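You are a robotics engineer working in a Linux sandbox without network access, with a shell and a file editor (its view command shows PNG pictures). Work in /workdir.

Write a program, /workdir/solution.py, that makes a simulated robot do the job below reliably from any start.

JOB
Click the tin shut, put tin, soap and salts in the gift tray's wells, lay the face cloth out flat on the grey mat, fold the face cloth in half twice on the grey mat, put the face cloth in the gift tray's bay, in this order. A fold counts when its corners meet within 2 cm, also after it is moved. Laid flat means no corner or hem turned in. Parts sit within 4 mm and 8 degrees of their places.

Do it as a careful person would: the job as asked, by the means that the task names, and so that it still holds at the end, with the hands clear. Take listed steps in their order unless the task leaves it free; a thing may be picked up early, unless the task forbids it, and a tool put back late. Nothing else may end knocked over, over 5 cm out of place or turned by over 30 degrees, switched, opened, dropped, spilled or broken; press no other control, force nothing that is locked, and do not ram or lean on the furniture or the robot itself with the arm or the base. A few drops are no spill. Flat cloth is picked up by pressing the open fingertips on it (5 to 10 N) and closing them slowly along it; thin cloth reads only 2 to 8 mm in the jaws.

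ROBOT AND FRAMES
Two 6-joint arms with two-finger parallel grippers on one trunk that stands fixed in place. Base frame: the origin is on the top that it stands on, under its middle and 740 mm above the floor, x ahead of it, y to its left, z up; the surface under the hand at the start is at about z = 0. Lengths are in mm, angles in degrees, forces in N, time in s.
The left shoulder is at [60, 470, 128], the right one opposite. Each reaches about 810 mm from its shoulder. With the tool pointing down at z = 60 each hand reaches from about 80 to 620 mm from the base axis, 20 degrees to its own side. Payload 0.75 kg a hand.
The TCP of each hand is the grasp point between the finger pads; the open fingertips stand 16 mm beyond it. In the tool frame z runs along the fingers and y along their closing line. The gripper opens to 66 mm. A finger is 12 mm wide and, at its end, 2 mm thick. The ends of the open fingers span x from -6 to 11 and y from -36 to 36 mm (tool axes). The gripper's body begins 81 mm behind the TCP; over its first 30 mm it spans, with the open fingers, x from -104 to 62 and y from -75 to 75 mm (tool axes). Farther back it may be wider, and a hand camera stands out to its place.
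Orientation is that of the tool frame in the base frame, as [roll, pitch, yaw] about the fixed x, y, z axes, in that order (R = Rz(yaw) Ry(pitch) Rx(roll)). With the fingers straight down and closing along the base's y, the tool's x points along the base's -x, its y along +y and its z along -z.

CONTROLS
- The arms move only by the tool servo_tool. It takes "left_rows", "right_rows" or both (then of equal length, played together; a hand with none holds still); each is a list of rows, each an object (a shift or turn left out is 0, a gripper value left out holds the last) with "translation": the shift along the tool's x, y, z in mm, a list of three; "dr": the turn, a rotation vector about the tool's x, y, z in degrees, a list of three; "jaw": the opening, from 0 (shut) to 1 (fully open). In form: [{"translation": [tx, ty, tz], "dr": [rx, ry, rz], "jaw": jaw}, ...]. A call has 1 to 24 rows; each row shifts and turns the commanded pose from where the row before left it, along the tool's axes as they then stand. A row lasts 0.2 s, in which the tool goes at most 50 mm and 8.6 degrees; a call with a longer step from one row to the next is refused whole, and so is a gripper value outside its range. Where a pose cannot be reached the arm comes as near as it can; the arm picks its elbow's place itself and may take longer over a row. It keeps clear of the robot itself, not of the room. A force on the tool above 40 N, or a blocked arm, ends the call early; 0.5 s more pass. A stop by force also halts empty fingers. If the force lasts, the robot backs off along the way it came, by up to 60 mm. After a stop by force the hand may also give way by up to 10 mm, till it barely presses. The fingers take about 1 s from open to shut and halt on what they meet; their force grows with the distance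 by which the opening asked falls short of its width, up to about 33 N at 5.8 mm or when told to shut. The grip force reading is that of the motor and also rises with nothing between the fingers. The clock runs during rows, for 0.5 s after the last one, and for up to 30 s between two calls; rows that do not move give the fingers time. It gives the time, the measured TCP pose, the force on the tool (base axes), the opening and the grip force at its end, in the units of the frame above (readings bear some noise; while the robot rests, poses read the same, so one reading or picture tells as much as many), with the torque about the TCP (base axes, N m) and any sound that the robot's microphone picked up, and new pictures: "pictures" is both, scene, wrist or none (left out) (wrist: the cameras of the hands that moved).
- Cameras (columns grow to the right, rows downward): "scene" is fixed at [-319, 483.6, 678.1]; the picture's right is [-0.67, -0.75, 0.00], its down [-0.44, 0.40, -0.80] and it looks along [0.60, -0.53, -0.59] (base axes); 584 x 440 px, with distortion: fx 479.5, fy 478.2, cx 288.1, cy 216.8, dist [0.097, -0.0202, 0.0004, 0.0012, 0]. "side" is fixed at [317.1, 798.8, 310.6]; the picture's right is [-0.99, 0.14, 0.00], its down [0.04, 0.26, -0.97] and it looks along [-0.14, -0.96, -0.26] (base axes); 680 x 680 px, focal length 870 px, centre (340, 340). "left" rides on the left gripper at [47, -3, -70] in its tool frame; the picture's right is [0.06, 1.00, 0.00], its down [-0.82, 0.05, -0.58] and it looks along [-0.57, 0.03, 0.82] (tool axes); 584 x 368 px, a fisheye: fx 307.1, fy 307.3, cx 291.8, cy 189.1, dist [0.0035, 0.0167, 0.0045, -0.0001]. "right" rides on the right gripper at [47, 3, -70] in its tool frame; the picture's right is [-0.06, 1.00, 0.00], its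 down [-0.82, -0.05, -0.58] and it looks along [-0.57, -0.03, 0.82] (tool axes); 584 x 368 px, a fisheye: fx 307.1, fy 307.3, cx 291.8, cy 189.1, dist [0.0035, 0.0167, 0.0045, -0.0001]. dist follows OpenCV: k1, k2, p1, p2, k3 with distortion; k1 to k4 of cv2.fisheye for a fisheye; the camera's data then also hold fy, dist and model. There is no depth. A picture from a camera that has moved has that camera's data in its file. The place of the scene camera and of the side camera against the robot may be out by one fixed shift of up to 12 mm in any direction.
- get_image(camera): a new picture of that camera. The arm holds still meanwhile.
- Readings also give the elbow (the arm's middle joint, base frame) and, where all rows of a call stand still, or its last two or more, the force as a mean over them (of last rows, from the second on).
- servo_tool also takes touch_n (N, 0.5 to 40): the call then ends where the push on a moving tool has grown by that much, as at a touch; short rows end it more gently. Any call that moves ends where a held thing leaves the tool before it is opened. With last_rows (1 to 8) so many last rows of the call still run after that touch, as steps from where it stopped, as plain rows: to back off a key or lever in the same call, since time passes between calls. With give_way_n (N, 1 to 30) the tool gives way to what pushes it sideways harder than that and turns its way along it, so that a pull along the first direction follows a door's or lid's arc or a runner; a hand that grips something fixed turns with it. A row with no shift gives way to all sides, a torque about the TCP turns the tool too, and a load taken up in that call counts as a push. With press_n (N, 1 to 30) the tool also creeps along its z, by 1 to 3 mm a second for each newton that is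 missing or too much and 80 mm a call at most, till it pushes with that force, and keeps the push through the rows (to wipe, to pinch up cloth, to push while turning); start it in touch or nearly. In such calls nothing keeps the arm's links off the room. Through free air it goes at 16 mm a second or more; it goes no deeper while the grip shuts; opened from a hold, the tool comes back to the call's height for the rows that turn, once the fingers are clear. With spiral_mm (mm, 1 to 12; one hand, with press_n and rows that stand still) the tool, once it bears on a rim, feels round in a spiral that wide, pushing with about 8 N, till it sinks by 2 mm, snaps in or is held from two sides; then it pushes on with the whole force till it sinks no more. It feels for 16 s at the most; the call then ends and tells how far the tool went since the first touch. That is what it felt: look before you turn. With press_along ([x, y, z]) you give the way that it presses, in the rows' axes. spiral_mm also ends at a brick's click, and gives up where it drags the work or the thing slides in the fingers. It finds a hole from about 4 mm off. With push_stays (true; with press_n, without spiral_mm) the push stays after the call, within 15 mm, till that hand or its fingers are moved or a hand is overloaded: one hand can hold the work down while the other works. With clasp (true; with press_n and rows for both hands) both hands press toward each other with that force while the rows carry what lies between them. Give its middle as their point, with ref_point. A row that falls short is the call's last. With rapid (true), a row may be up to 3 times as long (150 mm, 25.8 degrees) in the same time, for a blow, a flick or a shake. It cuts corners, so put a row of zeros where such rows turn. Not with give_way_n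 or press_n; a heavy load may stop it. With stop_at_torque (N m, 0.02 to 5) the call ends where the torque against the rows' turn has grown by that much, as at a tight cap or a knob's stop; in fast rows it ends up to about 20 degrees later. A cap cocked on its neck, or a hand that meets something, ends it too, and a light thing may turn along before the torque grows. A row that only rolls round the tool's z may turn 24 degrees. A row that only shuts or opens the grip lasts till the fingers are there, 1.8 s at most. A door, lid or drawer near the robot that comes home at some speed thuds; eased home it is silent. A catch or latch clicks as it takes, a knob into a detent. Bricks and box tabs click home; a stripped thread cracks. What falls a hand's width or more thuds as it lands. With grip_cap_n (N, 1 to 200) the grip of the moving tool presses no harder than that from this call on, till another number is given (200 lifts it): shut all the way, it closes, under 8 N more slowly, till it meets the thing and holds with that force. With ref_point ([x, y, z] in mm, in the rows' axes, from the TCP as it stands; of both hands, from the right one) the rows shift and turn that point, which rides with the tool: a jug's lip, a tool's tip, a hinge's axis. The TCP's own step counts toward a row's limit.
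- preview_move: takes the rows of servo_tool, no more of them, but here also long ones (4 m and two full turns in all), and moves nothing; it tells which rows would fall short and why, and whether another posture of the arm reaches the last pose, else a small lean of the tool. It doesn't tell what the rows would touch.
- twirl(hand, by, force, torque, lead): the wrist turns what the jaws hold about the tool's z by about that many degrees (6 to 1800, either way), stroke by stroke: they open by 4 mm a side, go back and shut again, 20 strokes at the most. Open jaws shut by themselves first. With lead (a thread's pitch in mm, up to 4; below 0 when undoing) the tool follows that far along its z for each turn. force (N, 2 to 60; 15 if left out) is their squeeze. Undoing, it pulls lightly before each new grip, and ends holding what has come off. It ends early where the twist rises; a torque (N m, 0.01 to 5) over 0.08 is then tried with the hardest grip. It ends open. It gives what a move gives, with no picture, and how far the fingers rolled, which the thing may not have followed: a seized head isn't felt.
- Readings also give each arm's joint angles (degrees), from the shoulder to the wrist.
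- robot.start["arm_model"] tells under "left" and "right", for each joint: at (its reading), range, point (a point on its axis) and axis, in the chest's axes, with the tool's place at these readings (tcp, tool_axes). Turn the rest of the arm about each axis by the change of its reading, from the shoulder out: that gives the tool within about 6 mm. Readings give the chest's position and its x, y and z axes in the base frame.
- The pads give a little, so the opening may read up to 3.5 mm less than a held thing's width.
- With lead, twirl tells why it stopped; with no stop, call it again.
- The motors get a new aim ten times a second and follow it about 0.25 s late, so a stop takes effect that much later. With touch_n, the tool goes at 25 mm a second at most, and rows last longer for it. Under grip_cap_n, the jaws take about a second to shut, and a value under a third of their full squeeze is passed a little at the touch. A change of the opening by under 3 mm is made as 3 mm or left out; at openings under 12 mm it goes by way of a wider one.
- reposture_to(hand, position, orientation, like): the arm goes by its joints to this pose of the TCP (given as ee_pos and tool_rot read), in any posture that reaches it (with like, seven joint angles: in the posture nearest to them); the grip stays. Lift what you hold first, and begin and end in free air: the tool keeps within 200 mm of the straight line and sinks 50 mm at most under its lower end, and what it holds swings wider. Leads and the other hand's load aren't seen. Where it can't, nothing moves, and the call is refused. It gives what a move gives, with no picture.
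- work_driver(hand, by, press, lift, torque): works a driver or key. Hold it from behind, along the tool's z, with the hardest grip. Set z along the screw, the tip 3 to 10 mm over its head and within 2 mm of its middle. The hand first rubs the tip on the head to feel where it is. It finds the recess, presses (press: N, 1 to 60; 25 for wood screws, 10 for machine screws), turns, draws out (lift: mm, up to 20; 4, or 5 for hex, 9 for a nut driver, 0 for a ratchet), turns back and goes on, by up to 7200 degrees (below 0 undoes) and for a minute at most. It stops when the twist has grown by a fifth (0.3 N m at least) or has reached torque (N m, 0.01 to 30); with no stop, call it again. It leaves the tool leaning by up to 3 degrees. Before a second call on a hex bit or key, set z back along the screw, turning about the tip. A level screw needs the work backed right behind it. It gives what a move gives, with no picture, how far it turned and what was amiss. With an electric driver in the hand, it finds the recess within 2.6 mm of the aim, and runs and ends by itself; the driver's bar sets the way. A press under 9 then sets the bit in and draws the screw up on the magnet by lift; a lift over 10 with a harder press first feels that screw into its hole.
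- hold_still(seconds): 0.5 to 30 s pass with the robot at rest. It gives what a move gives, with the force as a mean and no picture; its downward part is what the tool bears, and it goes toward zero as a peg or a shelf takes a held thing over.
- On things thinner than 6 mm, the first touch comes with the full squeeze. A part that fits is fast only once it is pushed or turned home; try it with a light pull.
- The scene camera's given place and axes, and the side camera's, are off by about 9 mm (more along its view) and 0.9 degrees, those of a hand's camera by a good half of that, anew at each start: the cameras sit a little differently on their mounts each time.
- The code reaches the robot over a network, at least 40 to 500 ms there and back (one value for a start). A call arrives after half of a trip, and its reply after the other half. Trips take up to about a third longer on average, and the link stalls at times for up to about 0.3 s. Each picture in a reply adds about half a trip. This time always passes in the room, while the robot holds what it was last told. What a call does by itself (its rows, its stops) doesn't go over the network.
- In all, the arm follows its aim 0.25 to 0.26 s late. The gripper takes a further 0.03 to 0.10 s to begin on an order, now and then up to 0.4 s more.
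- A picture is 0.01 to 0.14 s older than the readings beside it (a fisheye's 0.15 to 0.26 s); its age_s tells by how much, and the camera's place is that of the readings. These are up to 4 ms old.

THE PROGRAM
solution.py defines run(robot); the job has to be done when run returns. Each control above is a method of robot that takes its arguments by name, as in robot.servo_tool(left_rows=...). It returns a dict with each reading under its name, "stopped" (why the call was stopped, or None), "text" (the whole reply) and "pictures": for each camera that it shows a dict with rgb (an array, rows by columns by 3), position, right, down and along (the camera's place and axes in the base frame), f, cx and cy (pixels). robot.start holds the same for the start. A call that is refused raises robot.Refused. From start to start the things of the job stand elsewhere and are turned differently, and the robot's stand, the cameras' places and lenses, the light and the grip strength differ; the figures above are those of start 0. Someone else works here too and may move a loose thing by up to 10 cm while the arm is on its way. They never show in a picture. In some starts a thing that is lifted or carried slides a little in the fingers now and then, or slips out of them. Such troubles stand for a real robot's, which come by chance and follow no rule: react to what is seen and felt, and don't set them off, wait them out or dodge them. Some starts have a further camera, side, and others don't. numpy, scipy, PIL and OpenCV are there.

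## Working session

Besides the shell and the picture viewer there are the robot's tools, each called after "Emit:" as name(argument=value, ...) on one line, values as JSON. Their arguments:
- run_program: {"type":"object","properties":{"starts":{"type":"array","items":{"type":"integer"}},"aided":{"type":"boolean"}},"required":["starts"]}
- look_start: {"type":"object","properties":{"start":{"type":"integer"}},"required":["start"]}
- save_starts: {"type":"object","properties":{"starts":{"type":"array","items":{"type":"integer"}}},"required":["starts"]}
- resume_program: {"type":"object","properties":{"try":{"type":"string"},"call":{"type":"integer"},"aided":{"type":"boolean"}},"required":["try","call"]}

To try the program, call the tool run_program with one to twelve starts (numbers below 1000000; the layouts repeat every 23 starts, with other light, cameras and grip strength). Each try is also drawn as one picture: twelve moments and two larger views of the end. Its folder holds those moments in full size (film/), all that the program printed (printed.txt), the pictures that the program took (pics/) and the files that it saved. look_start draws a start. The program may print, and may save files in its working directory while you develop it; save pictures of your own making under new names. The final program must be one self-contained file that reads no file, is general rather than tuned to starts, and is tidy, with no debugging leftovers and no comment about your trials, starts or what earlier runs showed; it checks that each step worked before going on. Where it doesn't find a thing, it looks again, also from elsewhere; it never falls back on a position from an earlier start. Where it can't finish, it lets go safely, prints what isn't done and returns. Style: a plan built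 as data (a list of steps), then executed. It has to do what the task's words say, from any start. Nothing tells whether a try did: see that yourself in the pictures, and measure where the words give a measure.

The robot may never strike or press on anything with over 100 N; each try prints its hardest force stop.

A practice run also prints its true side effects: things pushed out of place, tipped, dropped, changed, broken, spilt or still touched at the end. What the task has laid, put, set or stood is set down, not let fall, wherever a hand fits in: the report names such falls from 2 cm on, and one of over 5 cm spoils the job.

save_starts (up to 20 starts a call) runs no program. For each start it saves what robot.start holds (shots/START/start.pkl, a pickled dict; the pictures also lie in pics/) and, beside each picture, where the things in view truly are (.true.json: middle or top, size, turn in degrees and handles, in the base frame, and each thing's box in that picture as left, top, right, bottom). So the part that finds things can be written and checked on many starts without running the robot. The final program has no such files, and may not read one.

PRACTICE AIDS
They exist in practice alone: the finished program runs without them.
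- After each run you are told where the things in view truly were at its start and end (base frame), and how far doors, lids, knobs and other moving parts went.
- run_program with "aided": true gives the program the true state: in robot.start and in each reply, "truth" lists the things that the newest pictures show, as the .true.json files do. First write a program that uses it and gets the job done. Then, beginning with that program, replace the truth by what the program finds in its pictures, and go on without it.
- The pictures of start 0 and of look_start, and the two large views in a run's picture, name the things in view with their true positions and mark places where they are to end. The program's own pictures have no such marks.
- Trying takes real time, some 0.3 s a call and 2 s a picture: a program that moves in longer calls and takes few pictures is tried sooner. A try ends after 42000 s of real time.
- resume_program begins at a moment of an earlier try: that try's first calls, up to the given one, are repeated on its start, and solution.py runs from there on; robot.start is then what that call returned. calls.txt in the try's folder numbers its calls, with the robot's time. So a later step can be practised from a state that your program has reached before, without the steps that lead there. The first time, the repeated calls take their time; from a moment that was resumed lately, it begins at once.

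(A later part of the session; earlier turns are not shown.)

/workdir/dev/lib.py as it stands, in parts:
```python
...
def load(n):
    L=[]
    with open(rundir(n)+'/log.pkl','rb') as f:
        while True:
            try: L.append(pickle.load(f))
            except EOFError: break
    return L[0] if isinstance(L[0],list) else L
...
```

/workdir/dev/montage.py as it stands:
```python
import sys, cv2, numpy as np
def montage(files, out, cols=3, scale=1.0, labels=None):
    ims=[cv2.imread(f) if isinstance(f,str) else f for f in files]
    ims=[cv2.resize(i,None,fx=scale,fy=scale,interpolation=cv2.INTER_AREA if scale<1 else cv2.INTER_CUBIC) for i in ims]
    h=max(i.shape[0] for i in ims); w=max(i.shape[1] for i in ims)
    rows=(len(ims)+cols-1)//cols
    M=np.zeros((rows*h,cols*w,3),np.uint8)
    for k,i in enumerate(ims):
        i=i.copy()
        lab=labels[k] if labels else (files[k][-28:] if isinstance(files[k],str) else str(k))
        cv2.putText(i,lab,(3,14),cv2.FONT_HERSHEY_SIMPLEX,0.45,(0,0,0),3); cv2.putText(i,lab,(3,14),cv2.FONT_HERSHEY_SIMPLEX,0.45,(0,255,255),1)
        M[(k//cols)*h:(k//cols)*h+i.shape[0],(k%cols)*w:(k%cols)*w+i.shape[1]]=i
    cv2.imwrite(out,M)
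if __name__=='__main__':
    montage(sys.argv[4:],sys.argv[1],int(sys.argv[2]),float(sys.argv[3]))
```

```bash
cd /workdir && cat src/f_parts_view.py src/g_packer.py
```

```text
# ---------------------------------------------------------------- tin, lid, soap and salts in pictures

def tints(rgb, blur=0.9):
    """Redness, blueness and brightness (logarithmic) against the wood in the picture."""
    red, green, blue = np.moveaxis(np.log(cv2.GaussianBlur(rgb.astype(np.float32), (0, 0), blur) + 8), -1, 0)
    channels = np.array([red - green, blue - green, green])
    wood = (channels[1] < -0.17) & (channels[0] > 0.05) & (green > 4.2)
    return channels - (np.median(channels[:, wood], 1) if wood.sum() > 500 else np.array([0.18, -0.35, 5.2]))[:, None, None]


def ramp(values, low, high):
    return np.clip((values - low) / (high - low), 0, 1)


def is_teal(rgb):
    red, _, _ = tints(rgb)
    return ramp(-red, 0.1, 0.8)


def is_yellow(rgb):
    red, blue, light = tints(rgb)
    return ramp(-red - 0.25 * blue - 0.7 * np.maximum(blue, 0), 0.02, 0.14) * ramp(red, -0.45, -0.3) * ramp(light, -0.9, -0.6)


def is_scrub(rgb):
    red, blue, _ = tints(rgb)
    light = cv2.medianBlur(tints(rgb)[2].astype(np.float32), 5)
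    return ramp(blue, 0.02, 0.26) * ramp(light, -0.15, 0.02) * ramp(-red, -0.15, -0.05) * ramp(red, -0.45, -0.3)


def is_lilac(rgb):
    red, blue, light = tints(rgb)
    return ramp(blue, 0.04, 0.38) * ramp(red, -0.19, -0.13) * ramp(-red, -0.2, -0.1) * ramp(light, -1.2, -0.9)


def cylinder(radius, bottom, top, taper=0.0):
    return np.vstack([raised(ring_edge((0, 0), r, r / 8), z) for r, z in ((radius - taper, bottom), (radius, top))])


def rounded_box(size, radius):
    ways = unit(np.array([way for way in np.ndindex(5, 5, 5) if max(way) == 4 or min(way) == 0]) - 2.0)
    inner = np.asarray(size) / 2 - radius
    corners = np.vstack([ways[(ways * signs >= 0).all(1)] * radius + inner * signs
                         for signs in 2 * np.array(list(np.ndindex(2, 2, 2))) - 1])
    return corners + [0, 0, size[2] / 2]


class Part:
    """A small thing of one colour. Its frame stands on the middle of its foot; the jaws take it across x."""

    def __init__(self, name, size, grip_height, solid, colour, cap=None):
        self.name, self.grip_height, self.solid, self.colour, self.cap = name, grip_height, solid, colour, cap
        self.width, self.length, self.height = size
        self.round = self.width == self.length
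        self.radius = self.width / 2 if self.round else math.hypot(self.width, self.length) / 2
        self.bulk = cylinder(self.radius, 0, self.height) if self.round else solid

    def sunk(self, depth):
        """What shows of the part when it stands in a well."""
        part = copy.copy(self)
        part.solid = np.maximum(self.solid, [-np.inf, -np.inf, depth])
        return part


class PartView:
    """One part's colour in one picture. Fits come with a score from 0 to 1."""

    def __init__(self, part, camera):
        self.part, self.camera = part, camera
        signal = part.colour(camera.rgb).astype(np.float32)
        self.mask = signal > 0.5
        self.falling = cv2.GaussianBlur(-60 * signal, (0, 0), 0.8)
        self.clear = clear_mask(camera.rgb, 2, self.mask)

    def uncapped(self, place):
        return self.clear if self.part.cap is None else self.clear & ~cover(self.camera, carry(place, self.part.cap))

    def rim(self, place):
        """Points of the solid on its outline in the picture, with the outward normals there."""
        pixels = self.camera.pixels(carry(place, self.part.solid))
        order = cv2.convexHull(pixels.astype(np.float32), returnPoints=False)[:, 0]
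        order = np.r_[order, order[0]]
        sides = np.diff(pixels[order], axis=0)
        along = np.r_[0, np.cumsum(norm(sides))]
        marks = (np.arange(90) + 0.5) * along[-1] / 90
        points = np.stack([np.interp(marks, along, values) for values in self.part.solid[order].T], -1)
        return points, -across(unit(sides))[np.searchsorted(along, marks) - 1]

    def score(self, place):
        inside, clear = cover(self.camera, carry(place, self.part.solid)), self.uncapped(place)
        around = ndimage.binary_dilation(inside, iterations=max(3, round(0.12 * math.sqrt(inside.sum())))) & ~inside
        if (inside & clear).sum() < 0.2 * max(inside.sum(), 300) or not (around & clear).any():
            return 0.0
        return float(self.mask[inside & clear].mean() - self.mask[around & clear].mean())

    def refine(self, place, rises=False, reach=24):
        """Slide and turn the part on its foot, and raise it if allowed, till its outline fits."""
        slack = np.array([30, 30, 0.01 if self.part.round else 30, 30 if rises else 0.01])
        values = np.zeros(4)

        def pixels(points, values):
            return self.camera.pixels(carry(place @ flat_frame(*values), points))

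        for span in [span for span in (24, 12, 8, 5, 3, 2) if span <= reach]:
            points, normals = self.rim(place @ flat_frame(*values))
            found, weights = feel_edges(self.falling, self.uncapped(place @ flat_frame(*values)),
                                        pixels(points, values), normals, span)
            values = least_squares(lambda v: np.r_[weights * ((pixels(points, v) - found) * normals).sum(1), v / slack],
                                   values, loss="cauchy", f_scale=span / 4, max_nfev=12).x
        place = place @ flat_frame(*values)
        return place, self.score(place)

    def near(self, place, rises=False):
        return max((self.refine(place, rises, reach) for reach in (8, 24)), key=lambda fit: fit[1])

    def search(self, ground):
        """The best fit anywhere; `ground` gives the height to stand on at a point, or None."""
        labels, _ = ndimage.label(ndimage.binary_opening(self.mask & self.clear, np.ones((3, 3))))
        fits = [(None, 0.0)]
        for label in np.argsort(-np.bincount(labels.ravel())[1:])[:10]:
            pixels, z = np.argwhere(labels == label + 1)[:, ::-1], BAY_FLOOR
            for _ in range(2):
                if z is not None:
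                    points = self.camera.on_plane(pixels, z + self.part.solid[:, 2].mean())[:, :2]
                    z = ground(points.mean(0))
            if z is None:
                continue
            _, (first, second), angle = cv2.minAreaRect(points.astype(np.float32))
            place = flat_frame(*points.mean(0), angle + 90 * (first > second), z)
            if 0.2 < len(pixels) / max(cover(self.camera, carry(place, self.part.solid)).sum(), 100) < 1.8:
                fits.append(self.near(place))
        return max(fits, key=lambda fit: fit[1])


LID = Part("the lid", (52, 52, 12.5), 1.8, cylinder(25.3, 0, 12.3, 0.8), is_teal)
TIN = Part("the open tin", (50, 50, 34), 16, cylinder(23.5, 33, 33.1), is_scrub)
SHUT_TIN = Part("the tin", (52, 52, 38.5), 17, cylinder(25.3, 26.2, 38.5, 0.8), is_teal)
SOAP = Part("the soap", (40, 60, 28), 14, rounded_box((40, 60, 28), 4), is_yellow)
SALTS = Part("the salts", (25, 25, 62), 25, cylinder(12.5, 0, 52), is_lilac, cylinder(12.5, 51, 63))
WELLS = {SHUT_TIN: (TIN_WELL, 12.0), SOAP: (SOAP_WELL, 10.0), SALTS: (SALTS_WELL, 18.0)}


# ---------------------------------------------------------------- handling tin, lid, soap and salts

def distance_to_leg(point, start, end):
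    way = end - start
    return norm(start + way * np.clip((point - start) @ way / (way @ way + 1e-9), 0, 1) - point)


def outside_box(points, centre, size):
    """How far points lie outside a box; below 0 inside it."""
    return (np.abs(points[..., :2] - np.asarray(centre)) - np.asarray(size) / 2).max(-1)


class Hold:
    """A part in the jaws: its frame in the tool's, and how the camera saw it when it was taken."""

    def __init__(self, part, local, seen):
        self.part, self.local, self.seen = part, local, seen

    def pose(self, foot, yaw):
        """The hand's pose that has the part's foot at this point."""
        pose = stance(foot, foot[2], yaw)
        pose[:3] += foot - (tool_frame(pose) @ self.local)[:3, 3]
        return pose


class Packer:
    """The left hand's work with the small parts."""

    VIEWS = ((270, 60, -5), (270, -60, -5), (330, 150, -15), (330, -130, -15), (400, 0, -25), (400, 120, -30))

    def __init__(self, world):
        self.world, self.rig, self.arm = world, world.rig, world.rig.left
        self.places = {}
        self.seated = set()

    # ------------------------------------------------------------ seeing

    def ground(self, point):
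        """The height of what a part would stand on at a point; None far from the tray."""
        local = carry(inverse(self.world.tray), raised(point, 0))
        if outside_box(local, (0, 0), TRAY_SIZE) > 0:
            return 0.0 if norm(local) < 350 and norm(point[:2]) > 65 else None
        return BAY_FLOOR if outside_box(local, BAY_CENTRE, BAY_SIZE) < 0 else TRAY_TOP

    def well(self, part):
        centre, depth = WELLS[part]
        return self.world.tray @ flat_frame(*centre, 0, TRAY_TOP - depth)

    def picture(self, hold=None, search=False):
        """The newest picture; the tray's place is brought up to date from it."""
        camera = self.world.camera(self.arm)
        places = dict(self.places)
        if hold:
            places[hold.part] = self.arm.true_tool() @ hold.local
        hidden = sum(cover(camera, carry(place, part.bulk)) for part, place in places.items()) > 0
        self.tray_seen = self.world.follow_tray(camera, hidden, search)
        self.places.update({part: self.well(part) for part in self.seated})
        return camera

    def spot(self, part, camera, hold=None):
        """Update a part's place from a picture; False if it does not show."""
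        view = PartView(part, camera)
        if hold:
            view.clear &= ~ndimage.binary_dilation(hold.part.colour(camera.rgb) > 0.3, iterations=3)
        place, score = view.near(self.places[part]) if part in self.places else (None, 0.0)
        if score < 0.8:
            place, score = max((place, score), view.search(self.ground), key=lambda fit: fit[1])
        print("   spot", part.name, "%.2f" % score, None if place is None else carry(inverse(self.world.tray), place[:3, 3]))  # DEBUG
        if score > 0.55:
            self.places[part] = place
        return score > 0.55

    def find(self, *parts):
        """Look over the tray, from further places if need be, till all these parts have shown."""
        missing = set(parts)
        for distance, twist, tilt in self.VIEWS:
            if self.world.look(self.arm, carry(self.world.tray, raised(BAY_CENTRE, 0)), distance, twist, tilt):
                camera = self.picture(search=True)
                for part in (set(self.places) | missing) - self.seated:
                    if self.tray_seen and self.spot(part, camera):
                        missing.discard(part)
                if self.tray_seen and not missing:
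                    return
        raise Trouble(" and ".join(part.name for part in missing) + " could not be found")

    def in_jaws(self, part, local):
        """Where the newest picture shows the held part in the tool's frame, or None."""
        camera = Camera(self.rig.reply["pictures"][self.arm.side])
        camera.place = self.arm.mount
        seen, score = PartView(part, camera).near(local, rises=True)
        print("   in jaws", "%.2f" % score, seen[:3, 3] - local[:3, 3], self.arm.gap)  # DEBUG
        return seen if score > 0.5 and self.arm.gap > part.width - 6 else None

    # ------------------------------------------------------------ planning

    def finger_room(self, part, pose, opening):
        """How far the opened fingers stay from the other parts and from the tray's walls."""
        fingers = pose[:2] + np.outer([-1, 1], across(heading(pose[3]))) * (opening / 2 + 3)
        room = [norm(fingers - place[:2, 3]).min() - other.radius - 6 - 0.3 * (place[2, 3] + other.height - pose[2])
                for other, place in self.places.items()
                if other is not part and place[2, 3] + other.height > pose[2] - 3
                and norm(place[:2, 3] - pose[:2]) > 15]
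        if pose[2] < TRAY_TOP + 1.5:
            local = carry(inverse(self.world.tray), raised(fingers, 0))
            walls = np.maximum(-outside_box(local, BAY_CENTRE, BAY_SIZE), outside_box(local, (0, 0), TRAY_SIZE))
            room.append(walls.min() - 7)
        return min(room + [10.0])

    def best_stance(self, part, place, opening, goal=None):
        """The hand's pose for a part at `place` that also suits `goal`; a round part is not turned on the way."""
        goal = place if goal is None else goal
        spin = 0 if part.round else wrap(bearing(goal[:, 1]) - bearing(place[:, 1]), 180)
        over_walls = np.clip(TRAY_TOP + 2 - place[2, 3], part.grip_height, max(part.height - 8, part.grip_height))
        choices = []
        for more in range(0, 360, 15 if part.round else 180):
            yaw = self.arm.facing(place[:2, 3], bearing(place[:, 1]) + more)
            for height in {part.grip_height, over_walls}:
                first, last = (stance(spot[:2, 3], spot[2, 3] + height, yaw + turned)
                               for spot, turned in ((place, 0), (goal, spin)))
                room = min(self.finger_room(part, first, opening), self.finger_room(part, last, part.width + 12))
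                choices.append((abs(yaw + spin / 2 - self.arm.outward(first)) / 60 + height / 4 - room, first, last))
        for _, first, last in sorted(choices, key=lambda choice: choice[0]):
            if self.world.can_stand(self.arm, first, 20) and self.world.can_stand(self.arm, last, 20):
                return first
        if goal is place:
            raise Trouble(part.name + " is out of reach")
        return self.best_stance(part, place, opening)

    def route(self, hold, start, end):
        """A path of poses that keeps the held part and the fingers clear of the other parts."""
        foot = min((tool_frame(pose) @ hold.local)[2, 3] for pose in (start, end))
        tall = [(other, place) for other, place in self.places.items() if place[2, 3] + other.height > foot - 4]
        reach = max(hold.part.radius, hold.part.width / 2 + 12) + 5
        for side in sorted(range(-120, 121, 20), key=abs):
            middle = shifted((start + end) / 2, across(unit(end[:2] - start[:2])) * side)
            if self.world.can_stand(self.arm, middle) and all(
                    distance_to_leg(place[:2, 3], a[:2], b[:2]) > other.radius + reach
                    for other, place in tall for a, b in ((start, middle), (middle, end))):
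                return [start, middle, end]
        rise = max([place[2, 3] + other.height + 8 - foot for other, place in tall] + [0])
        return [shifted(start, up=rise), shifted(end, up=rise), end]

    def free_spot(self, part):
        """The place in the bay that is farthest from its walls and from the other parts."""
        def room(place):
            walls = -outside_box(carry(inverse(self.world.tray), place[:3, 3]), BAY_CENTRE, BAY_SIZE)
            return min([walls] + [norm(other[:2, 3] - place[:2, 3]) - 30
                                  for key, other in self.places.items() if key is not part])
        return max((self.world.tray @ flat_frame(BAY_CENTRE[0] + x, BAY_CENTRE[1] + y, 0, BAY_FLOOR)
                    for x in range(-50, 51, 25) for y in range(-50, 51, 25)), key=room)

    # ------------------------------------------------------------ acting

    def rise(self, jaw=None):
        pose = self.arm.goal
        self.rig.go(self.arm, shifted(pose, up=max(95 - pose[2], 30)), speed=120, jaw=jaw)

    def pick(self, part, goal=None):
        """Take a part after two close looks at it; None if it is not where it was or is not held."""
        arm, opening = self.arm, min(part.width + 20, FULL_GAP)
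        grasp = self.best_stance(part, self.places[part], opening, goal)
        top = self.places[part][2, 3] + part.height
        hover = shifted(grasp, heading(grasp[3]) * (-35 if part is SALTS else 0), max(85, top + 25) - grasp[2])
        self.world.travel(arm, hover, height=95, jaw=FULL_GAP, rest=2, pictures="wrist")
        for close in (False, True):
            before = self.places[part]
            if not self.spot(part, self.picture()) or norm((self.places[part] - before)[:2, 3]) > (4 if close else 15):
                self.rise()
                return None
            place = self.places[part]
            grasp[:2] = place[:2, 3]
            if not part.round:
                grasp[3] += wrap(bearing(place[:, 1]) - grasp[3], 180)
            if not close:
                self.rig.go(arm, shifted(grasp, up=top + 9 - grasp[2]), speed=90, rest=2, pictures="wrist")
        self.rig.lower(arm, grasp, (10, 4.5, 0), jaw=opening)
        self.rig.stay([arm], 3, jaw=0, pictures="wrist")
        local = inverse(arm.true_tool()) @ flat_frame(*place[:2, 3], arm.pose()[3] + 90, place[2, 3])
        local[1, 3] = 0
        seen = self.in_jaws(part, local)
        if seen is None:
            self.let_go(part)
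            return None
        del self.places[part]
        return Hold(part, local, seen)

    def let_go(self, part):
        self.rig.stay([self.arm], jaw=min(part.width + 12, FULL_GAP))
        self.rise()

    def bring(self, hold, place, rim, aside=0.0):
        """Carry the held part over `place`, or `aside` of it, a little above `rim`; False if it is lost."""
        arm, part, now = self.arm, hold.part, self.arm.goal
        yaw = now[3] + (0 if part.round else wrap(bearing(place[:, 1]) - now[3], 180))
        seated = hold.pose(place[:3, 3], yaw)
        if not self.world.can_stand(arm, seated) or self.finger_room(part, seated, part.width + 12) < 0:
            yaw = self.best_stance(part, place, part.width + 12)[3]
        point = place[:2, 3] + heading(yaw) * aside
        tops = [other[2, 3] + key.height - 6 for key, other in self.places.items()
                if aside and norm(other[:2, 3] - point) < key.radius + part.radius + 15]
        end = hold.pose(raised(point, max(rim, TRAY_TOP, *tops) + 14), yaw)
        start = shifted(now, up=max(end[2] - now[2], 0))
        return self.rig.go(arm, start, *self.route(hold, start, end), speed=90, rest=2, pictures="wrist")

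    def slide(self, hold):
        """Allow for what the part has slid in the jaws; how far it slid, or None if it is gone."""
        seen = self.in_jaws(hold.part, hold.seen) if self.arm.side in self.rig.reply["pictures"] else None
        if seen is None:
            return None
        slid = (seen - hold.seen)[:3, 3] * [1, 0, 1]
        if norm(slid) > 1.2:
            hold.local, hold.seen = frame(slid) @ hold.local, seen
        return norm(slid)

    def feel_in(self, hold, place, rim):
        """Lower the part into a seat, circling lightly on its rim; True if it got down to `place`."""
        arm = self.arm
        yaw = arm.goal[3] + (0 if hold.part.round else wrap(bearing(place[:, 1]) - arm.goal[3], 180))
        mouth, depth = hold.pose(raised(place[:2, 3], rim), yaw), rim - place[2, 3]
        circles = [shifted(mouth, heading(45 * k) * (1.2 + 0.11 * k), -2 - 0.09 * k) for k in range(16)]
        if not (self.rig.lower(arm, mouth, (9.5, 5.5, 2)) and self.rig.play(
                {arm: [mouth] + [shifted(mouth, up=-2)] * 2 + circles + [shifted(mouth, up=-5)] * 3})):
            return False
        print("   felt", arm.pose() - mouth, arm.force)  # DEBUG
        if arm.pose()[2] > mouth[2] - 2.2:
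            return False
        mouth[:2] = (mouth[:2] + arm.pose()[:2]) / 2
        self.rig.lower(arm, mouth, (-depth,))
        print("   down", arm.pose() - mouth, arm.force)  # DEBUG
        return arm.pose()[2] < mouth[2] - depth + 2.5

    def set_down(self, hold):
        """Put the held part back on the bay's floor."""
        place = self.free_spot(hold.part)
        if self.bring(hold, place, TRAY_TOP) and self.slide(hold) is not None:
            self.rig.lower(self.arm, hold.pose(place[:3, 3], self.arm.goal[3]), (6, -1))
        self.places[hold.part] = place
        self.let_go(hold.part)

    def seat(self, part):
        """The frame that a part is to get to, and the height of the rim round it."""
        if part is LID:
            tin = self.places[TIN]
            return tin @ frame([0, 0, TIN.height - 6.5]), tin[2, 3] + TIN.height
        return self.well(part), TRAY_TOP

    def deliver(self, part):
        """Carry a part into its seat, which is looked at once more on the way, and let it go."""
        hold = self.pick(part, self.seat(part)[0])
        if hold is None:
            return False
        touched = False
        for _ in range(4):
            place, rim = self.seat(part)
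            self.bring(hold, place, rim, 40 if part is LID else 0)
            slid = self.slide(hold)
            if slid is None:
                self.rise(jaw=FULL_GAP)
                return False
            camera = self.picture(hold, search=True)
            if not (self.spot(TIN, camera, hold) if part is LID else self.tray_seen) or (touched and slid > 2.5):
                break
            if norm((self.seat(part)[0] - place)[:2, 3]) > 10:
                continue
            place, rim = self.seat(part)
            if part is LID and not (self.bring(hold, place, rim) and self.slide(hold) is not None):
                continue
            if self.feel_in(hold, place, rim):
                self.let_go(part)
                return True
            touched = True
        self.set_down(hold)
        return False

    # ------------------------------------------------------------ the steps

    def press_lid(self):
        """Press the lid home with shut fingers, harder till it snaps."""
        arm, place = self.arm, self.places[SHUT_TIN]
        touch = stance(place[:2, 3], place[2, 3] + SHUT_TIN.height + 2, arm.goal[3])
        self.world.travel(arm, shifted(touch, up=25), jaw=0, rest=4)
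        self.rig.lower(arm, touch, (8, 2))
        snaps = self.rig.snaps
        for force in (14, 30):
            if self.rig.snaps == snaps:
                self.rig.stay([arm], 12, press_n=force)
        self.rise()

    def shut_tin(self):
        self.find(TIN, LID, SOAP, SALTS)
        for _ in range(5):
            snaps = self.rig.snaps
            if self.deliver(LID):
                self.places[SHUT_TIN] = self.places.pop(TIN)
                if self.rig.snaps == snaps:
                    self.press_lid()
                if self.rig.snaps > snaps:
                    return
                self.places[TIN] = self.places.pop(SHUT_TIN)
                self.places[LID] = self.places[TIN] @ frame([0, 0, TIN.height - 4])
                hold = self.pick(LID)
                if hold:
                    self.set_down(hold)
            self.find(TIN, LID)
        raise Trouble("the tin did not click shut")

    def sits_in_well(self, part):
        """Whether a close look shows the part down in its well."""
        for _ in range(2):
            pose = self.best_stance(part, self.well(part), 0)
            self.world.travel(self.arm, stance(pose[:2] - heading(pose[3]) * 30, 100, pose[3]), height=100,
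                              jaw=FULL_GAP, rest=2, pictures="wrist")
            before = self.world.tray
            camera = self.picture(search=True)
            if norm((self.world.tray - before)[:2, 3]) < 10:
                break
        place, score = PartView(part.sunk(WELLS[part][1]), camera).near(self.well(part), rises=True)
        off = inverse(self.well(part)) @ place
        print("!  sits", part.name, "%.2f" % score, off[:3, 3], "%.1f" % bearing(off[:, 0]))  # DEBUG
        return score > 0.55 and norm(off[:2, 3]) < 5 and off[2, 3] < 0.65 * WELLS[part][1]

    def fill_well(self, part):
        for attempt in range(5):
            if attempt or part not in self.places:
                self.find(part)
            if self.deliver(part):
                self.places[part] = self.well(part)
                if self.sits_in_well(part):
                    self.seated.add(part)
                    return
            print("! again", part.name)  # DEBUG
        raise Trouble(part.name + " did not go into the well")
```

View /workdir/start0/pics/000_scene.png

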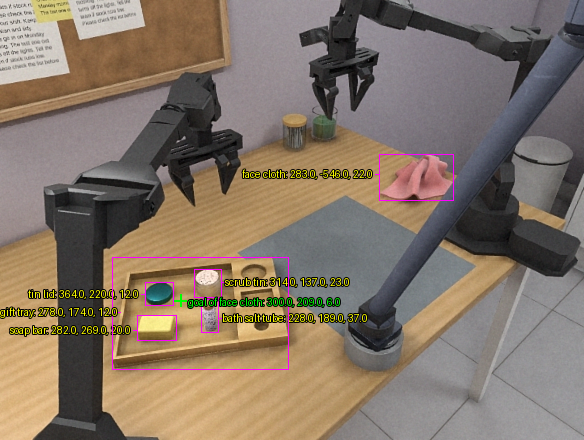

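```bash
cd /workdir && python3 dev/mkcal.py; python3 - <<'E'
import json
t=json.load(open('shots/0/pics/000_scene.true.json')) if __import__('os').path.exists('shots/0/pics/000_scene.true.json') else None
print(json.dumps(t)[:3000])
E
ls runs; cat dev/seq.py dev/stage.py dev/t9.py
```

```text
[0, 1, 2, 3, 4, 5, 6, 7, 8, 9, 10, 11, 12, 13, 14, 15, 16]
{"time_s": 0.0, "things": [{"name": "scrub tin", "centre": [314.0, 137.0, 23.0], "size": [50.0, 50.0, 34.0], "yaw": 147.0, "tilt": 0, "foot_top_z": [6.0, 40.0], "box": [194, 269, 221, 297]}, {"name": "soap bar", "centre": [282.0, 269.0, 20.0], "size": [40.0, 60.0, 28.0], "yaw": 139.0, "tilt": 0, "foot_top_z": [6.0, 34.0], "box": [137, 315, 176, 340]}, {"name": "bath salt tube", "centre": [228.0, 189.0, 37.0], "size": [25.0, 25.0, 62.0], "yaw": 147.0, "tilt": 0, "foot_top_z": [6.0, 68.0], "box": [201, 299, 218, 332]}, {"name": "tin lid", "centre": [364.0, 220.0, 12.0], "size": [52.0, 52.0, 12.0], "yaw": 147.0, "tilt": 0, "foot_top_z": [6.0, 19.0], "box": [145, 282, 173, 305]}, {"name": "face cloth", "centre": [283.0, -546.0, 22.0], "corners": [[188.0, -594.0, 5.0], [314.0, -646.0, 25.0], [316.0, -409.0, 3.0], [234.0, -437.0, 30.0]], "top_z": 60.0, "own_corners": [[252.0, -615.0, 6.0], [335.0, -558.0, 3.0], [316.0, -409.0, 3.0], [188.0, -594.0, 5.0]], "lies_open": 0.33, "box": [379, 154, 453, 200]}, {"name": "grey mat", "top": [185.0, -160.0, 0.0], "size": [360.0, 380.0], "yaw": 90.0}, {"name": "gift tray's bay", "top": [300.0, 209.0, 6.0], "size": [208.0, 206.0], "yaw": 147.0}, {"name": "gift tray", "centre": [278.0, 174.0, 12.0], "size": [220.0, 300.0, 24.0], "yaw": 147.0, "tilt": 0, "foot_top_z": [0.0, 24.0], "box": [112, 257, 288, 369]}]}
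002_start0
003_start0
004_start1
004_start11
004_start14
004_start15
004_start17
004_start19
004_start3
004_start8
005_start1
005_start10
005_start12
005_start2
005_start3
005_start4
005_start5
005_start6
006_start1
006_start10
006_start12
006_start2
006_start3
006_start4
006_start5
006_start6
007_start0
007_start1
007_start10
007_start11
007_start12
007_start2
007_start3
007_start4
007_start5
007_start6
007_start7
007_start9
008_start0
008_start1
008_start10
008_start11
008_start12
008_start2
008_start3
008_start4
008_start5
008_start6
008_start7
008_start9
009_start0
009_start1
009_start2
009_start3
009_start4
009_start5
010_start0
010_start1
010_start2
010_start3
010_start4
010_start5
011_start13
011_start14
011_start15
011_start16
011_start3
011_start4
011_start6
011_start7
011_start8
011_start9
exec(open('/workdir/dev/lib.py').read())
# usage: seq.py cols scale spec...   spec = run:start:cam[,cam]:first:last[:crop]  (call numbers as in trace.txt; negative = from the end)
ims=[];labs=[]
for spec in sys.argv[3:]:
    p=spec.split(':'); L=load('/workdir/runs/%03d_start%s'%(int(p[0]),p[1]) if p[1] else int(p[0])); a,b=int(p[3]),int(p[4])
    if a<0: a+=len(L)
    if b<0: b+=len(L)
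    for i in range(a,min(b+1,len(L))):
        for c,pic in (L[i]['out'].get('pictures') or {}).items():
            if c in p[2].split(','):
                im=bgr(pic['rgb'])
                if len(p)>5: x0,y0,x1,y1=map(int,p[5].split(',')); im=im[y0:y1,x0:x1]
                elif c=='side': im=cv2.resize(im,None,fx=.65,fy=.65,interpolation=cv2.INTER_AREA)
                ims.append(im); labs.append('s%s #%d %s'%(p[1],i,c))
montage(ims,'/workdir/tmp/m1.png',int(sys.argv[1]),float(sys.argv[2]),labs); print(len(ims))
exec(open('/workdir/dev/lib.py').read())
# stage.py run starts cams cols scale [first_tag_index]: pictures (fixed cameras cropped round the cloth)
run=int(sys.argv[1]); ims=[];labs=[]
for s in sys.argv[2].split(','):
    L=load('/workdir/runs/%03d_start%s'%(run,s)); rng=[int(x) for x in sys.argv[6].split(':')] if len(sys.argv)>6 else [0,9999]
    rng=[r+len(L) if r<0 else r for r in rng]
    for i,c in enumerate(L):
        if not rng[0]<=i<=rng[1]: continue
        for n,pic in (c['out'].get('pictures') or {}).items():
            if n not in sys.argv[3].split(','): continue
            im=bgr(pic['rgb'])
            if n in('side','scene'):
                cam=Camera(pic); t=truth(c['out'],'face cloth'); p=np.array(t['centre'] if t else [250,-150,20.]); p[2]=max(p[2],40)
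                u,v=cam.pixels(p); r=cam.focal[0]*200/norm(p-cam.place[:3,3])
                M=np.array([[190/r,0,190-u*190/r],[0,190/r,140-v*190/r]]); im=cv2.warpAffine(im,M,(380,280),flags=cv2.INTER_CUBIC)
            else: im=cv2.resize(im[:330,68:516],(380,280),interpolation=cv2.INTER_AREA)
            ims.append(im); labs.append('s%s #%d %s'%(s,i,n))
montage(ims,'/workdir/tmp/m1.png',int(sys.argv[4]),float(sys.argv[5]),labs); print(len(ims))
exec(open('/workdir/dev/lib.py').read())
ims=[];labs=[]
run=int(sys.argv[1])
for s in sys.argv[2].split(','):
    p='/workdir/runs/%03d_start%s'%(run,s); L=load(p); cal=read_cal(p); off=np.r_[np.array(cal['mat'])[:2,3]-truth(L[0]['out'],'grey mat')['top'][:2],0]
    ks=[i for i,c in enumerate(L) if c['name']=='servo_tool' and 'right' in c['out'].get('pictures',{}) and c['out']['right_ee_pos'][2]>170 and c['out']['right_finger_gap']>50]
    for j in map(int,sys.argv[3].split(',')):
        if j>=len(ks): ims.append(np.zeros((330,400,3),np.uint8)); labs.append(''); continue
        k=ks[j]; cam=cam_of(L,k,'right',cal); v=ClothView(cam); im=draw_view(v); t=truth(L[k]['out'],'face cloth')
        if t:
            for n,q in enumerate(cam.pixels(np.array(t['own_corners'])+off)): cv2.circle(im,tuple(np.round(q).astype(int)),3,(0,255,255),1); cv2.putText(im,str(n),tuple(np.round(q+[4,12]).astype(int)),0,.45,(0,255,255),1)
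        ims.append(im[:330,92:492]); labs.append(f's{s} #{k} {t and t["lies_open"]}')
montage(ims,'/workdir/tmp/m1.png',int(sys.argv[4]),float(sys.argv[5]),labs)
```

```bash
cd /workdir && grep -h "^!" runs/008_start{1,2,3,4,5,6,10,12,0,7,9,11}/trace.txt | cut -c1-150 | head -80; python3 dev/stage.py 8 1 scene,side,right,left 5 0.8
```

```text
! A 4.6
! gaps 4.8 3.2
! sides [ 44. 212. 274. 249.]
! area 49147 True
! fold (0, 16, 0, 110) meet [135. 128.  -1.] [ -6. -12.  12.]
! f2 gap 8.6
! fold2 (70, 10) [[16.0, 138.0, 0.0], [0.0, 0.0, 0.0], [134.0, 131.0, 0.0], [-12.0, 94.0, 0.0]]
! A 4.6
! corner not seen
! A 4.9
! gaps 4.1 6.5
! sides [267. 276. 211. 258.]
! area 68528 True
! fold (15, 10, 10, 110) meet [-28. -11.  17.] [-1. -7.  9.]
! f2 gap 9.5
! fold2 (45, 14) [[-110.0, 6.0, 20.0], [0.0, 0.0, 0.0], [-28.0, -4.0, 11.0], [-115.0, -63.0, 23.0]]
! A 4.4
! gaps 4.6 8.4
! sides [119.  96. 229. 245.]
! area 30191 False
! unreachable left [ 219.1 -245.1   83.   -24.6  -26.5    4.4]
! unreachable left [ 235.3 -260.    55.8  -26.3  -29.4    5.9]
! unreachable left [ 240.9 -265.2   22.   -26.9  -30.4    6.4]
! unreachable left [ 267.  -247.    72.   -26.9  -30.4    6.4]
! fold (30, 10, 10, 90) meet [-91. 146.   1.] [-82.   5.   0.]
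! fail fold2 pinch
! A 4.8
! gaps 4.0 8.6
! sides [271. 278. 273. 269.]
! area 73710 False
! fold (0, 10, 20, 110) meet [ 24. -19.  39.] [-8. -2. 13.]
! f2 gap 8.6
! fold2 (70, 10) [[-114.0, -19.0, 6.0], [0.0, 0.0, 0.0], [84.0, -24.0, 2.0], [-109.0, -105.0, 1.0]]
! A 4.8
! gaps 3.9 6.7
! sides [218. 263. 272. 253.]
! area 70245 False
! fold (30, 16, 20, 125) meet [ 5.  0. 23.] [-44.  -2.  22.]
! f2 gap 11.5
! fold2 (26, 10) [[-85.0, -19.0, 28.0], [0.0, 0.0, 0.0], [4.0, 10.0, 9.0], [-124.0, 39.0, 27.0]]
! A 4.3
! gaps 5.4 6.6
! sides [263. 277. 269. 264.]
! area 72622 False
! fold (0, 16, 0, 110) meet [-43.  -7.  13.] [-33.  -2.  13.]
! f2 gap 10.7
! fold2 (45, 14) [[-82.0, -37.0, 33.0], [0.0, 0.0, 0.0], [-38.0, 1.0, 10.0], [-93.0, 0.0, 62.0]]
! A 4.5
! corner not seen
! A 4.6
! gaps 4.9 4.9
! sides [266. 279. 274. 262.]
! area 74620 False
! fold (15, 10, 10, 110) meet [ -9. -16.  17.] [-14. -11.  13.]
! f2 gap 8.4
! fold2 (70, 10) [[-100.0, -35.0, 16.0], [0.0, 0.0, 0.0], [-4.0, -6.0, 12.0], [-104.0, -21.0, 31.0]]
! A 4.8
! corner not seen
! A 5.1
! corner not seen
! A 4.7
! gaps 4.0 4.0
! sides [ 92.  15. 262. 271.]
! area 34349 False
! unreachable left [ 275.3 -251.7  107.9  -12.5  -26.8   -1.1]
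! unreachable left [ 295.6 -267.6   69.2  -14.3  -29.9   -0.3]
! unreachable left [ 302.7 -273.2   22.   -14.9  -31.    -0. ]
! unreachable left [ 324.4 -250.    72.   -14.9  -31.    -0. ]
! fold (30, 16, 20, 125) meet [-179.  183.    5.] [-88. -65.  -6.]
! fail fold2 pinch
36
```

View /workdir/tmp/m1.png

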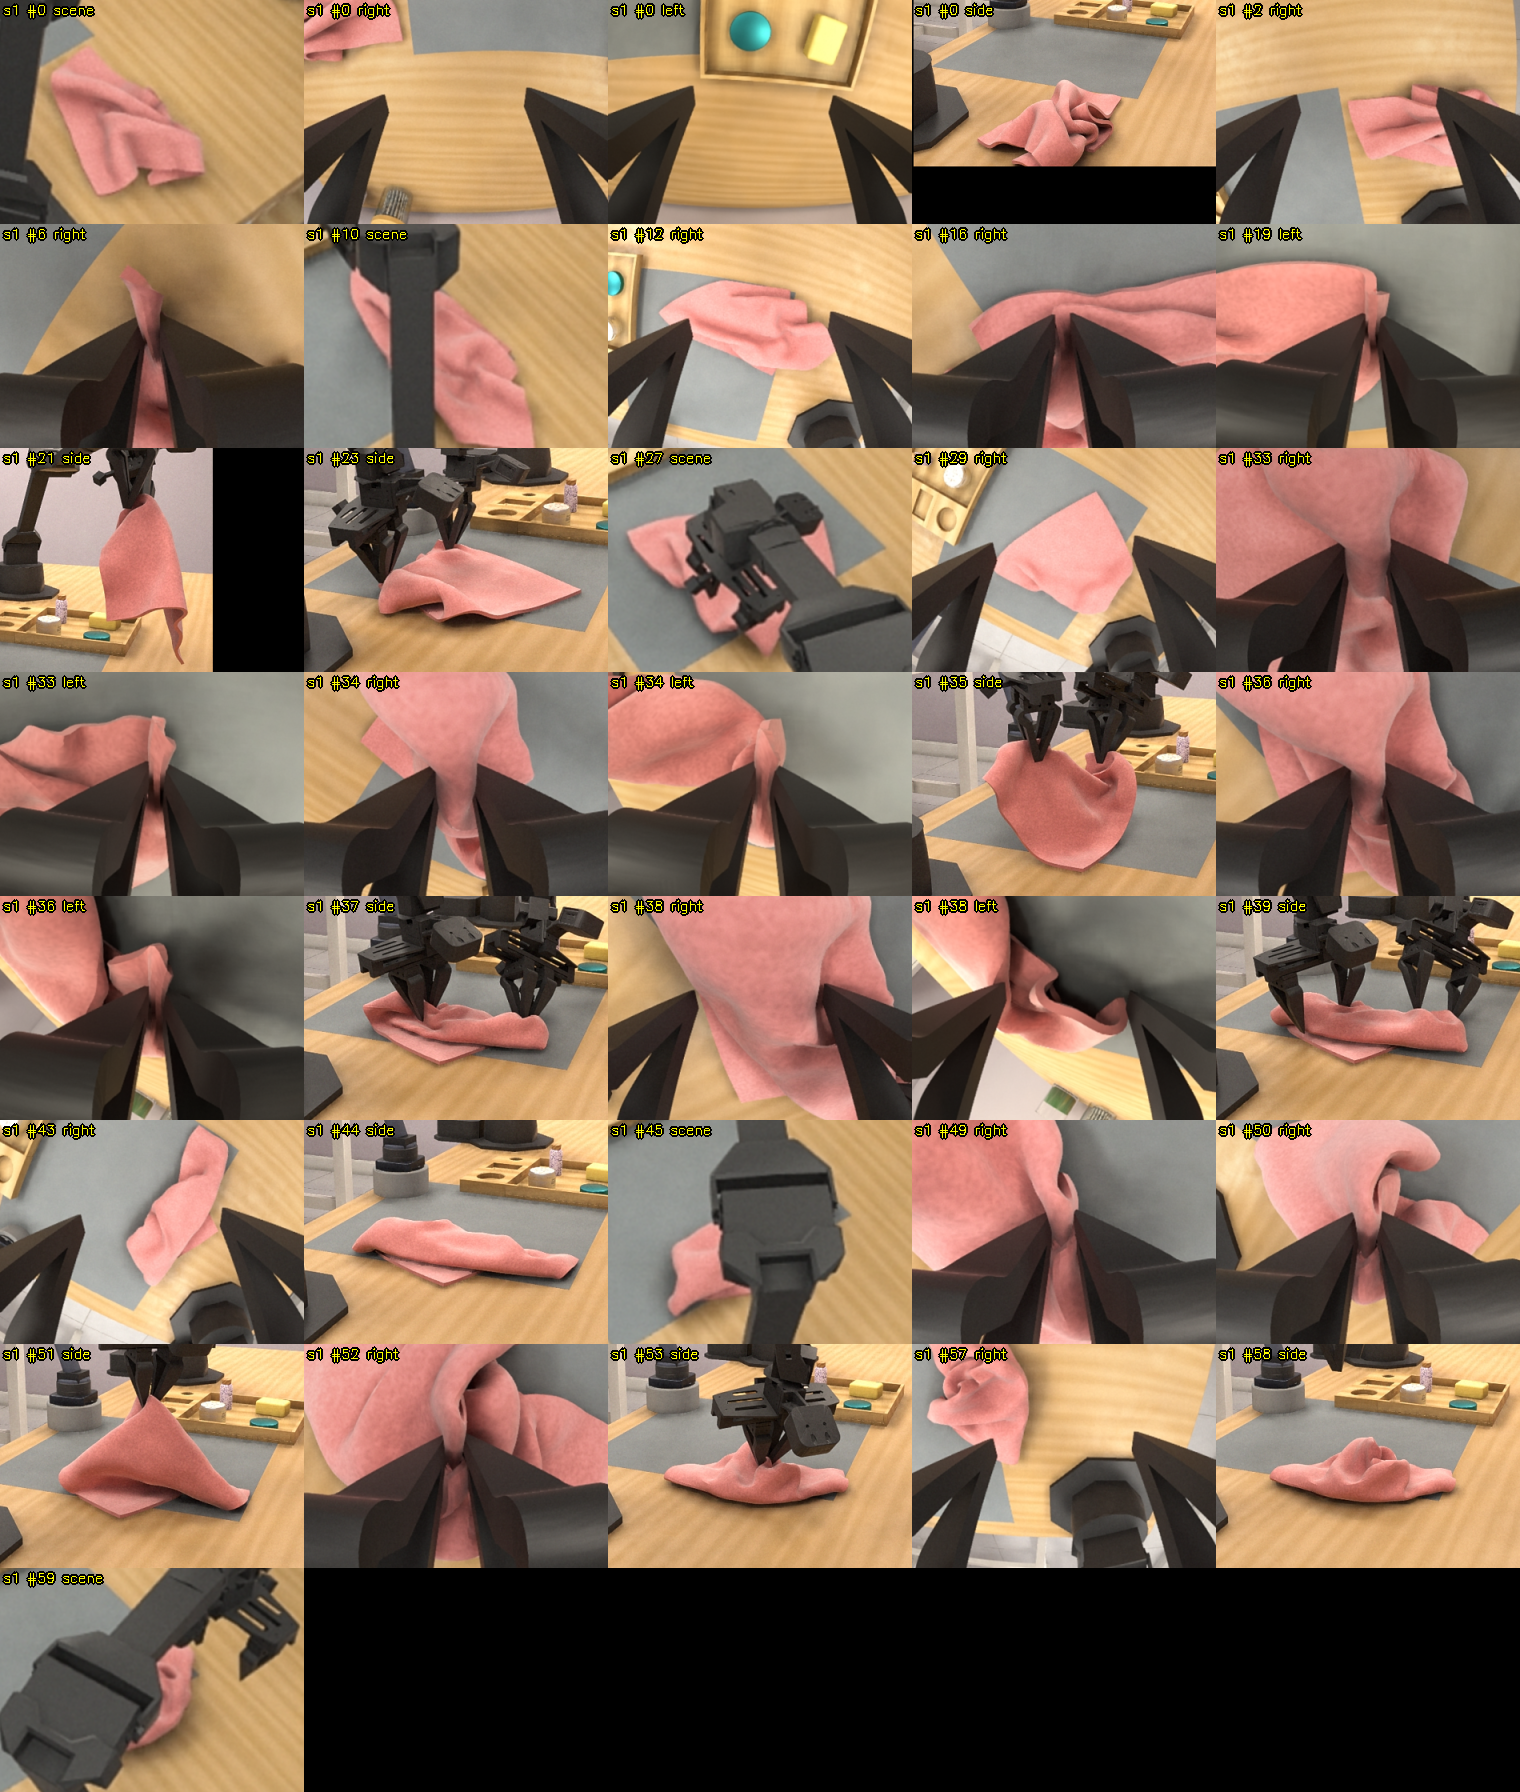

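```bash
cd /workdir && python3 - <<'E'
exec(open('/workdir/dev/lib.py').read())
for s in range(20):
    st=pickle.load(open(f'shots/{s}/start.pkl','rb'))
    T={}
    for f in glob.glob(f'shots/{s}/**/*.true.json',recursive=True):
        for t in json.load(open(f))['things']: T[t['name']]=t
    c=T.get('face cloth'); tr=T['gift tray']
    print(s,'side' if 'side' in st['pictures'] else '    ', st['pictures']['side']['position'] if 'side' in st['pictures'] else '', 'mat',T['grey mat']['top'][:2],T['grey mat']['yaw'],'tray',tr['centre'][:2],tr['yaw'],'cloth',np.array(c['own_corners'])[:,:2].astype(int).tolist() if c else None)
E
```

```text
0 side [317.1 798.8 310.6] mat [185.0, -160.0] 90.0 tray [278.0, 174.0] 147.0 cloth [[252, -615], [335, -558], [316, -409], [188, -594]]
1 side [ 501.  -926.3  321.5] mat [185.0, -110.0] 90.0 tray [256.0, 136.0] 88.0 cloth [[272, -508], [355, -454], [352, -302], [209, -481]]
2 side [ 428.9 -944.1  341.3] mat [185.0, -110.0] 90.0 tray [286.0, 260.0] 31.0 cloth [[304, -480], [399, -447], [419, -292], [246, -448]]
3 side [577.1 621.2 512.1] mat [185.0, -210.0] 90.0 tray [250.0, 194.0] -96.0 cloth [[271, -627], [336, -551], [284, -411], [194, -623]]
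4 side [-309.6  610.2  534.5] mat [185.0, -210.0] 90.0 tray [196.0, 212.0] -86.0 cloth [[286, -575], [364, -515], [335, -363], [205, -560]]
5 side [563.5 701.3 447.4] mat [185.0, -60.0] 90.0 tray [287.0, 223.0] 105.0 cloth [[260, -407], [327, -338], [285, -192], [179, -399]]
6 side [560.6 712.8 351.1] mat [185.0, -110.0] 90.0 tray [234.0, 189.0] -172.0 cloth [[249, -476], [329, -418], [301, -267], [179, -457]]
7 side [274.8 767.9 442.6] mat [185.0, -210.0] 90.0 tray [253.0, 185.0] -175.0 cloth [[284, -648], [366, -592], [358, -439], [210, -613]]Traceback (most recent call last):
  File "<stdin>", line 7, in <module>
KeyError: 'gift tray'
```

```bash
cd /workdir && python3 - <<'E'
exec(open('/workdir/dev/lib.py').read())
for s in range(8,20):
    st=pickle.load(open(f'shots/{s}/start.pkl','rb'))
    T={}
    for f in glob.glob(f'shots/{s}/**/*.true.json',recursive=True):
        for t in json.load(open(f))['things']: T[t['name']]=t
    c=T.get('face cloth'); tr=T.get('gift tray',{'centre':[0,0],'yaw':0})
    print(s,st['pictures']['side']['position'] if 'side' in st['pictures'] else '-', 'mat',T['grey mat']['top'][:2],T['grey mat']['yaw'],'tray',tr['centre'][:2],tr['yaw'],'cloth',np.array(c['own_corners'])[:,:2].astype(int).tolist() if c else None)
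E
python3 dev/t9.py 8 1,2,3,4,5,6,10,12,0,7,9,11 0 4 1.0
```

```text
8 [ 198.8 -995.7  498.3] mat [185.0, -160.0] 90.0 tray [0, 0] 0 cloth [[263, -521], [346, -465], [330, -313], [199, -499]]
9 [ -678.6 -1489.6   824. ] mat [185.0, -210.0] 90.0 tray [255.0, 218.0] -136.0 cloth [[285, -610], [361, -547], [327, -397], [213, -598]]
10 [ 129.7 -980.6  392.8] mat [185.0, -110.0] 90.0 tray [269.0, 206.0] -8.0 cloth [[282, -464], [356, -397], [315, -250], [216, -455]]
11 [ 516.6 -985.1  452.6] mat [185.0, -210.0] 90.0 tray [263.0, 170.0] -39.0 cloth [[284, -554], [335, -471], [251, -342], [225, -564]]
12 [ 436.4 -995.2  511.1] mat [185.0, -210.0] 90.0 tray [223.0, 211.0] -75.0 cloth [[299, -616], [359, -537], [291, -402], [231, -619]]
13 [-344.   579.9  454.5] mat [185.0, -210.0] 90.0 tray [241.0, 203.0] 40.0 cloth [[293, -555], [358, -481], [296, -343], [228, -554]]
14 [582.6 746.3 323.2] mat [185.0, -110.0] 90.0 tray [313.0, 201.0] 146.0 cloth [[303, -464], [368, -389], [295, -252], [242, -471]]
15 [ 233.4 -980.4  346.3] mat [185.0, -110.0] 90.0 tray [269.0, 79.0] 45.0 cloth [[309, -487], [379, -418], [335, -269], [246, -479]]
16 [ 349.1 -946.6  433.9] mat [185.0, -110.0] 90.0 tray [259.0, 221.0] -102.0 cloth [[316, -513], [379, -440], [316, -302], [243, -512]]
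17 [  220.3 -1070.3   356.1] mat [185.0, -210.0] 90.0 tray [281.0, 78.0] 135.0 cloth [[284, -629], [332, -543], [251, -418], [218, -635]]
18 [ 612.  -911.   386.8] mat [185.0, -160.0] 90.0 tray [310.0, 191.0] 91.0 cloth [[247, -567], [328, -507], [301, -355], [182, -551]]
19 [ 349.  -985.6  425.4] mat [135.0, -160.0] 90.0 tray [138.0, 231.0] 111.0 cloth [[281, -579], [360, -519], [319, -368], [214, -569]]
```

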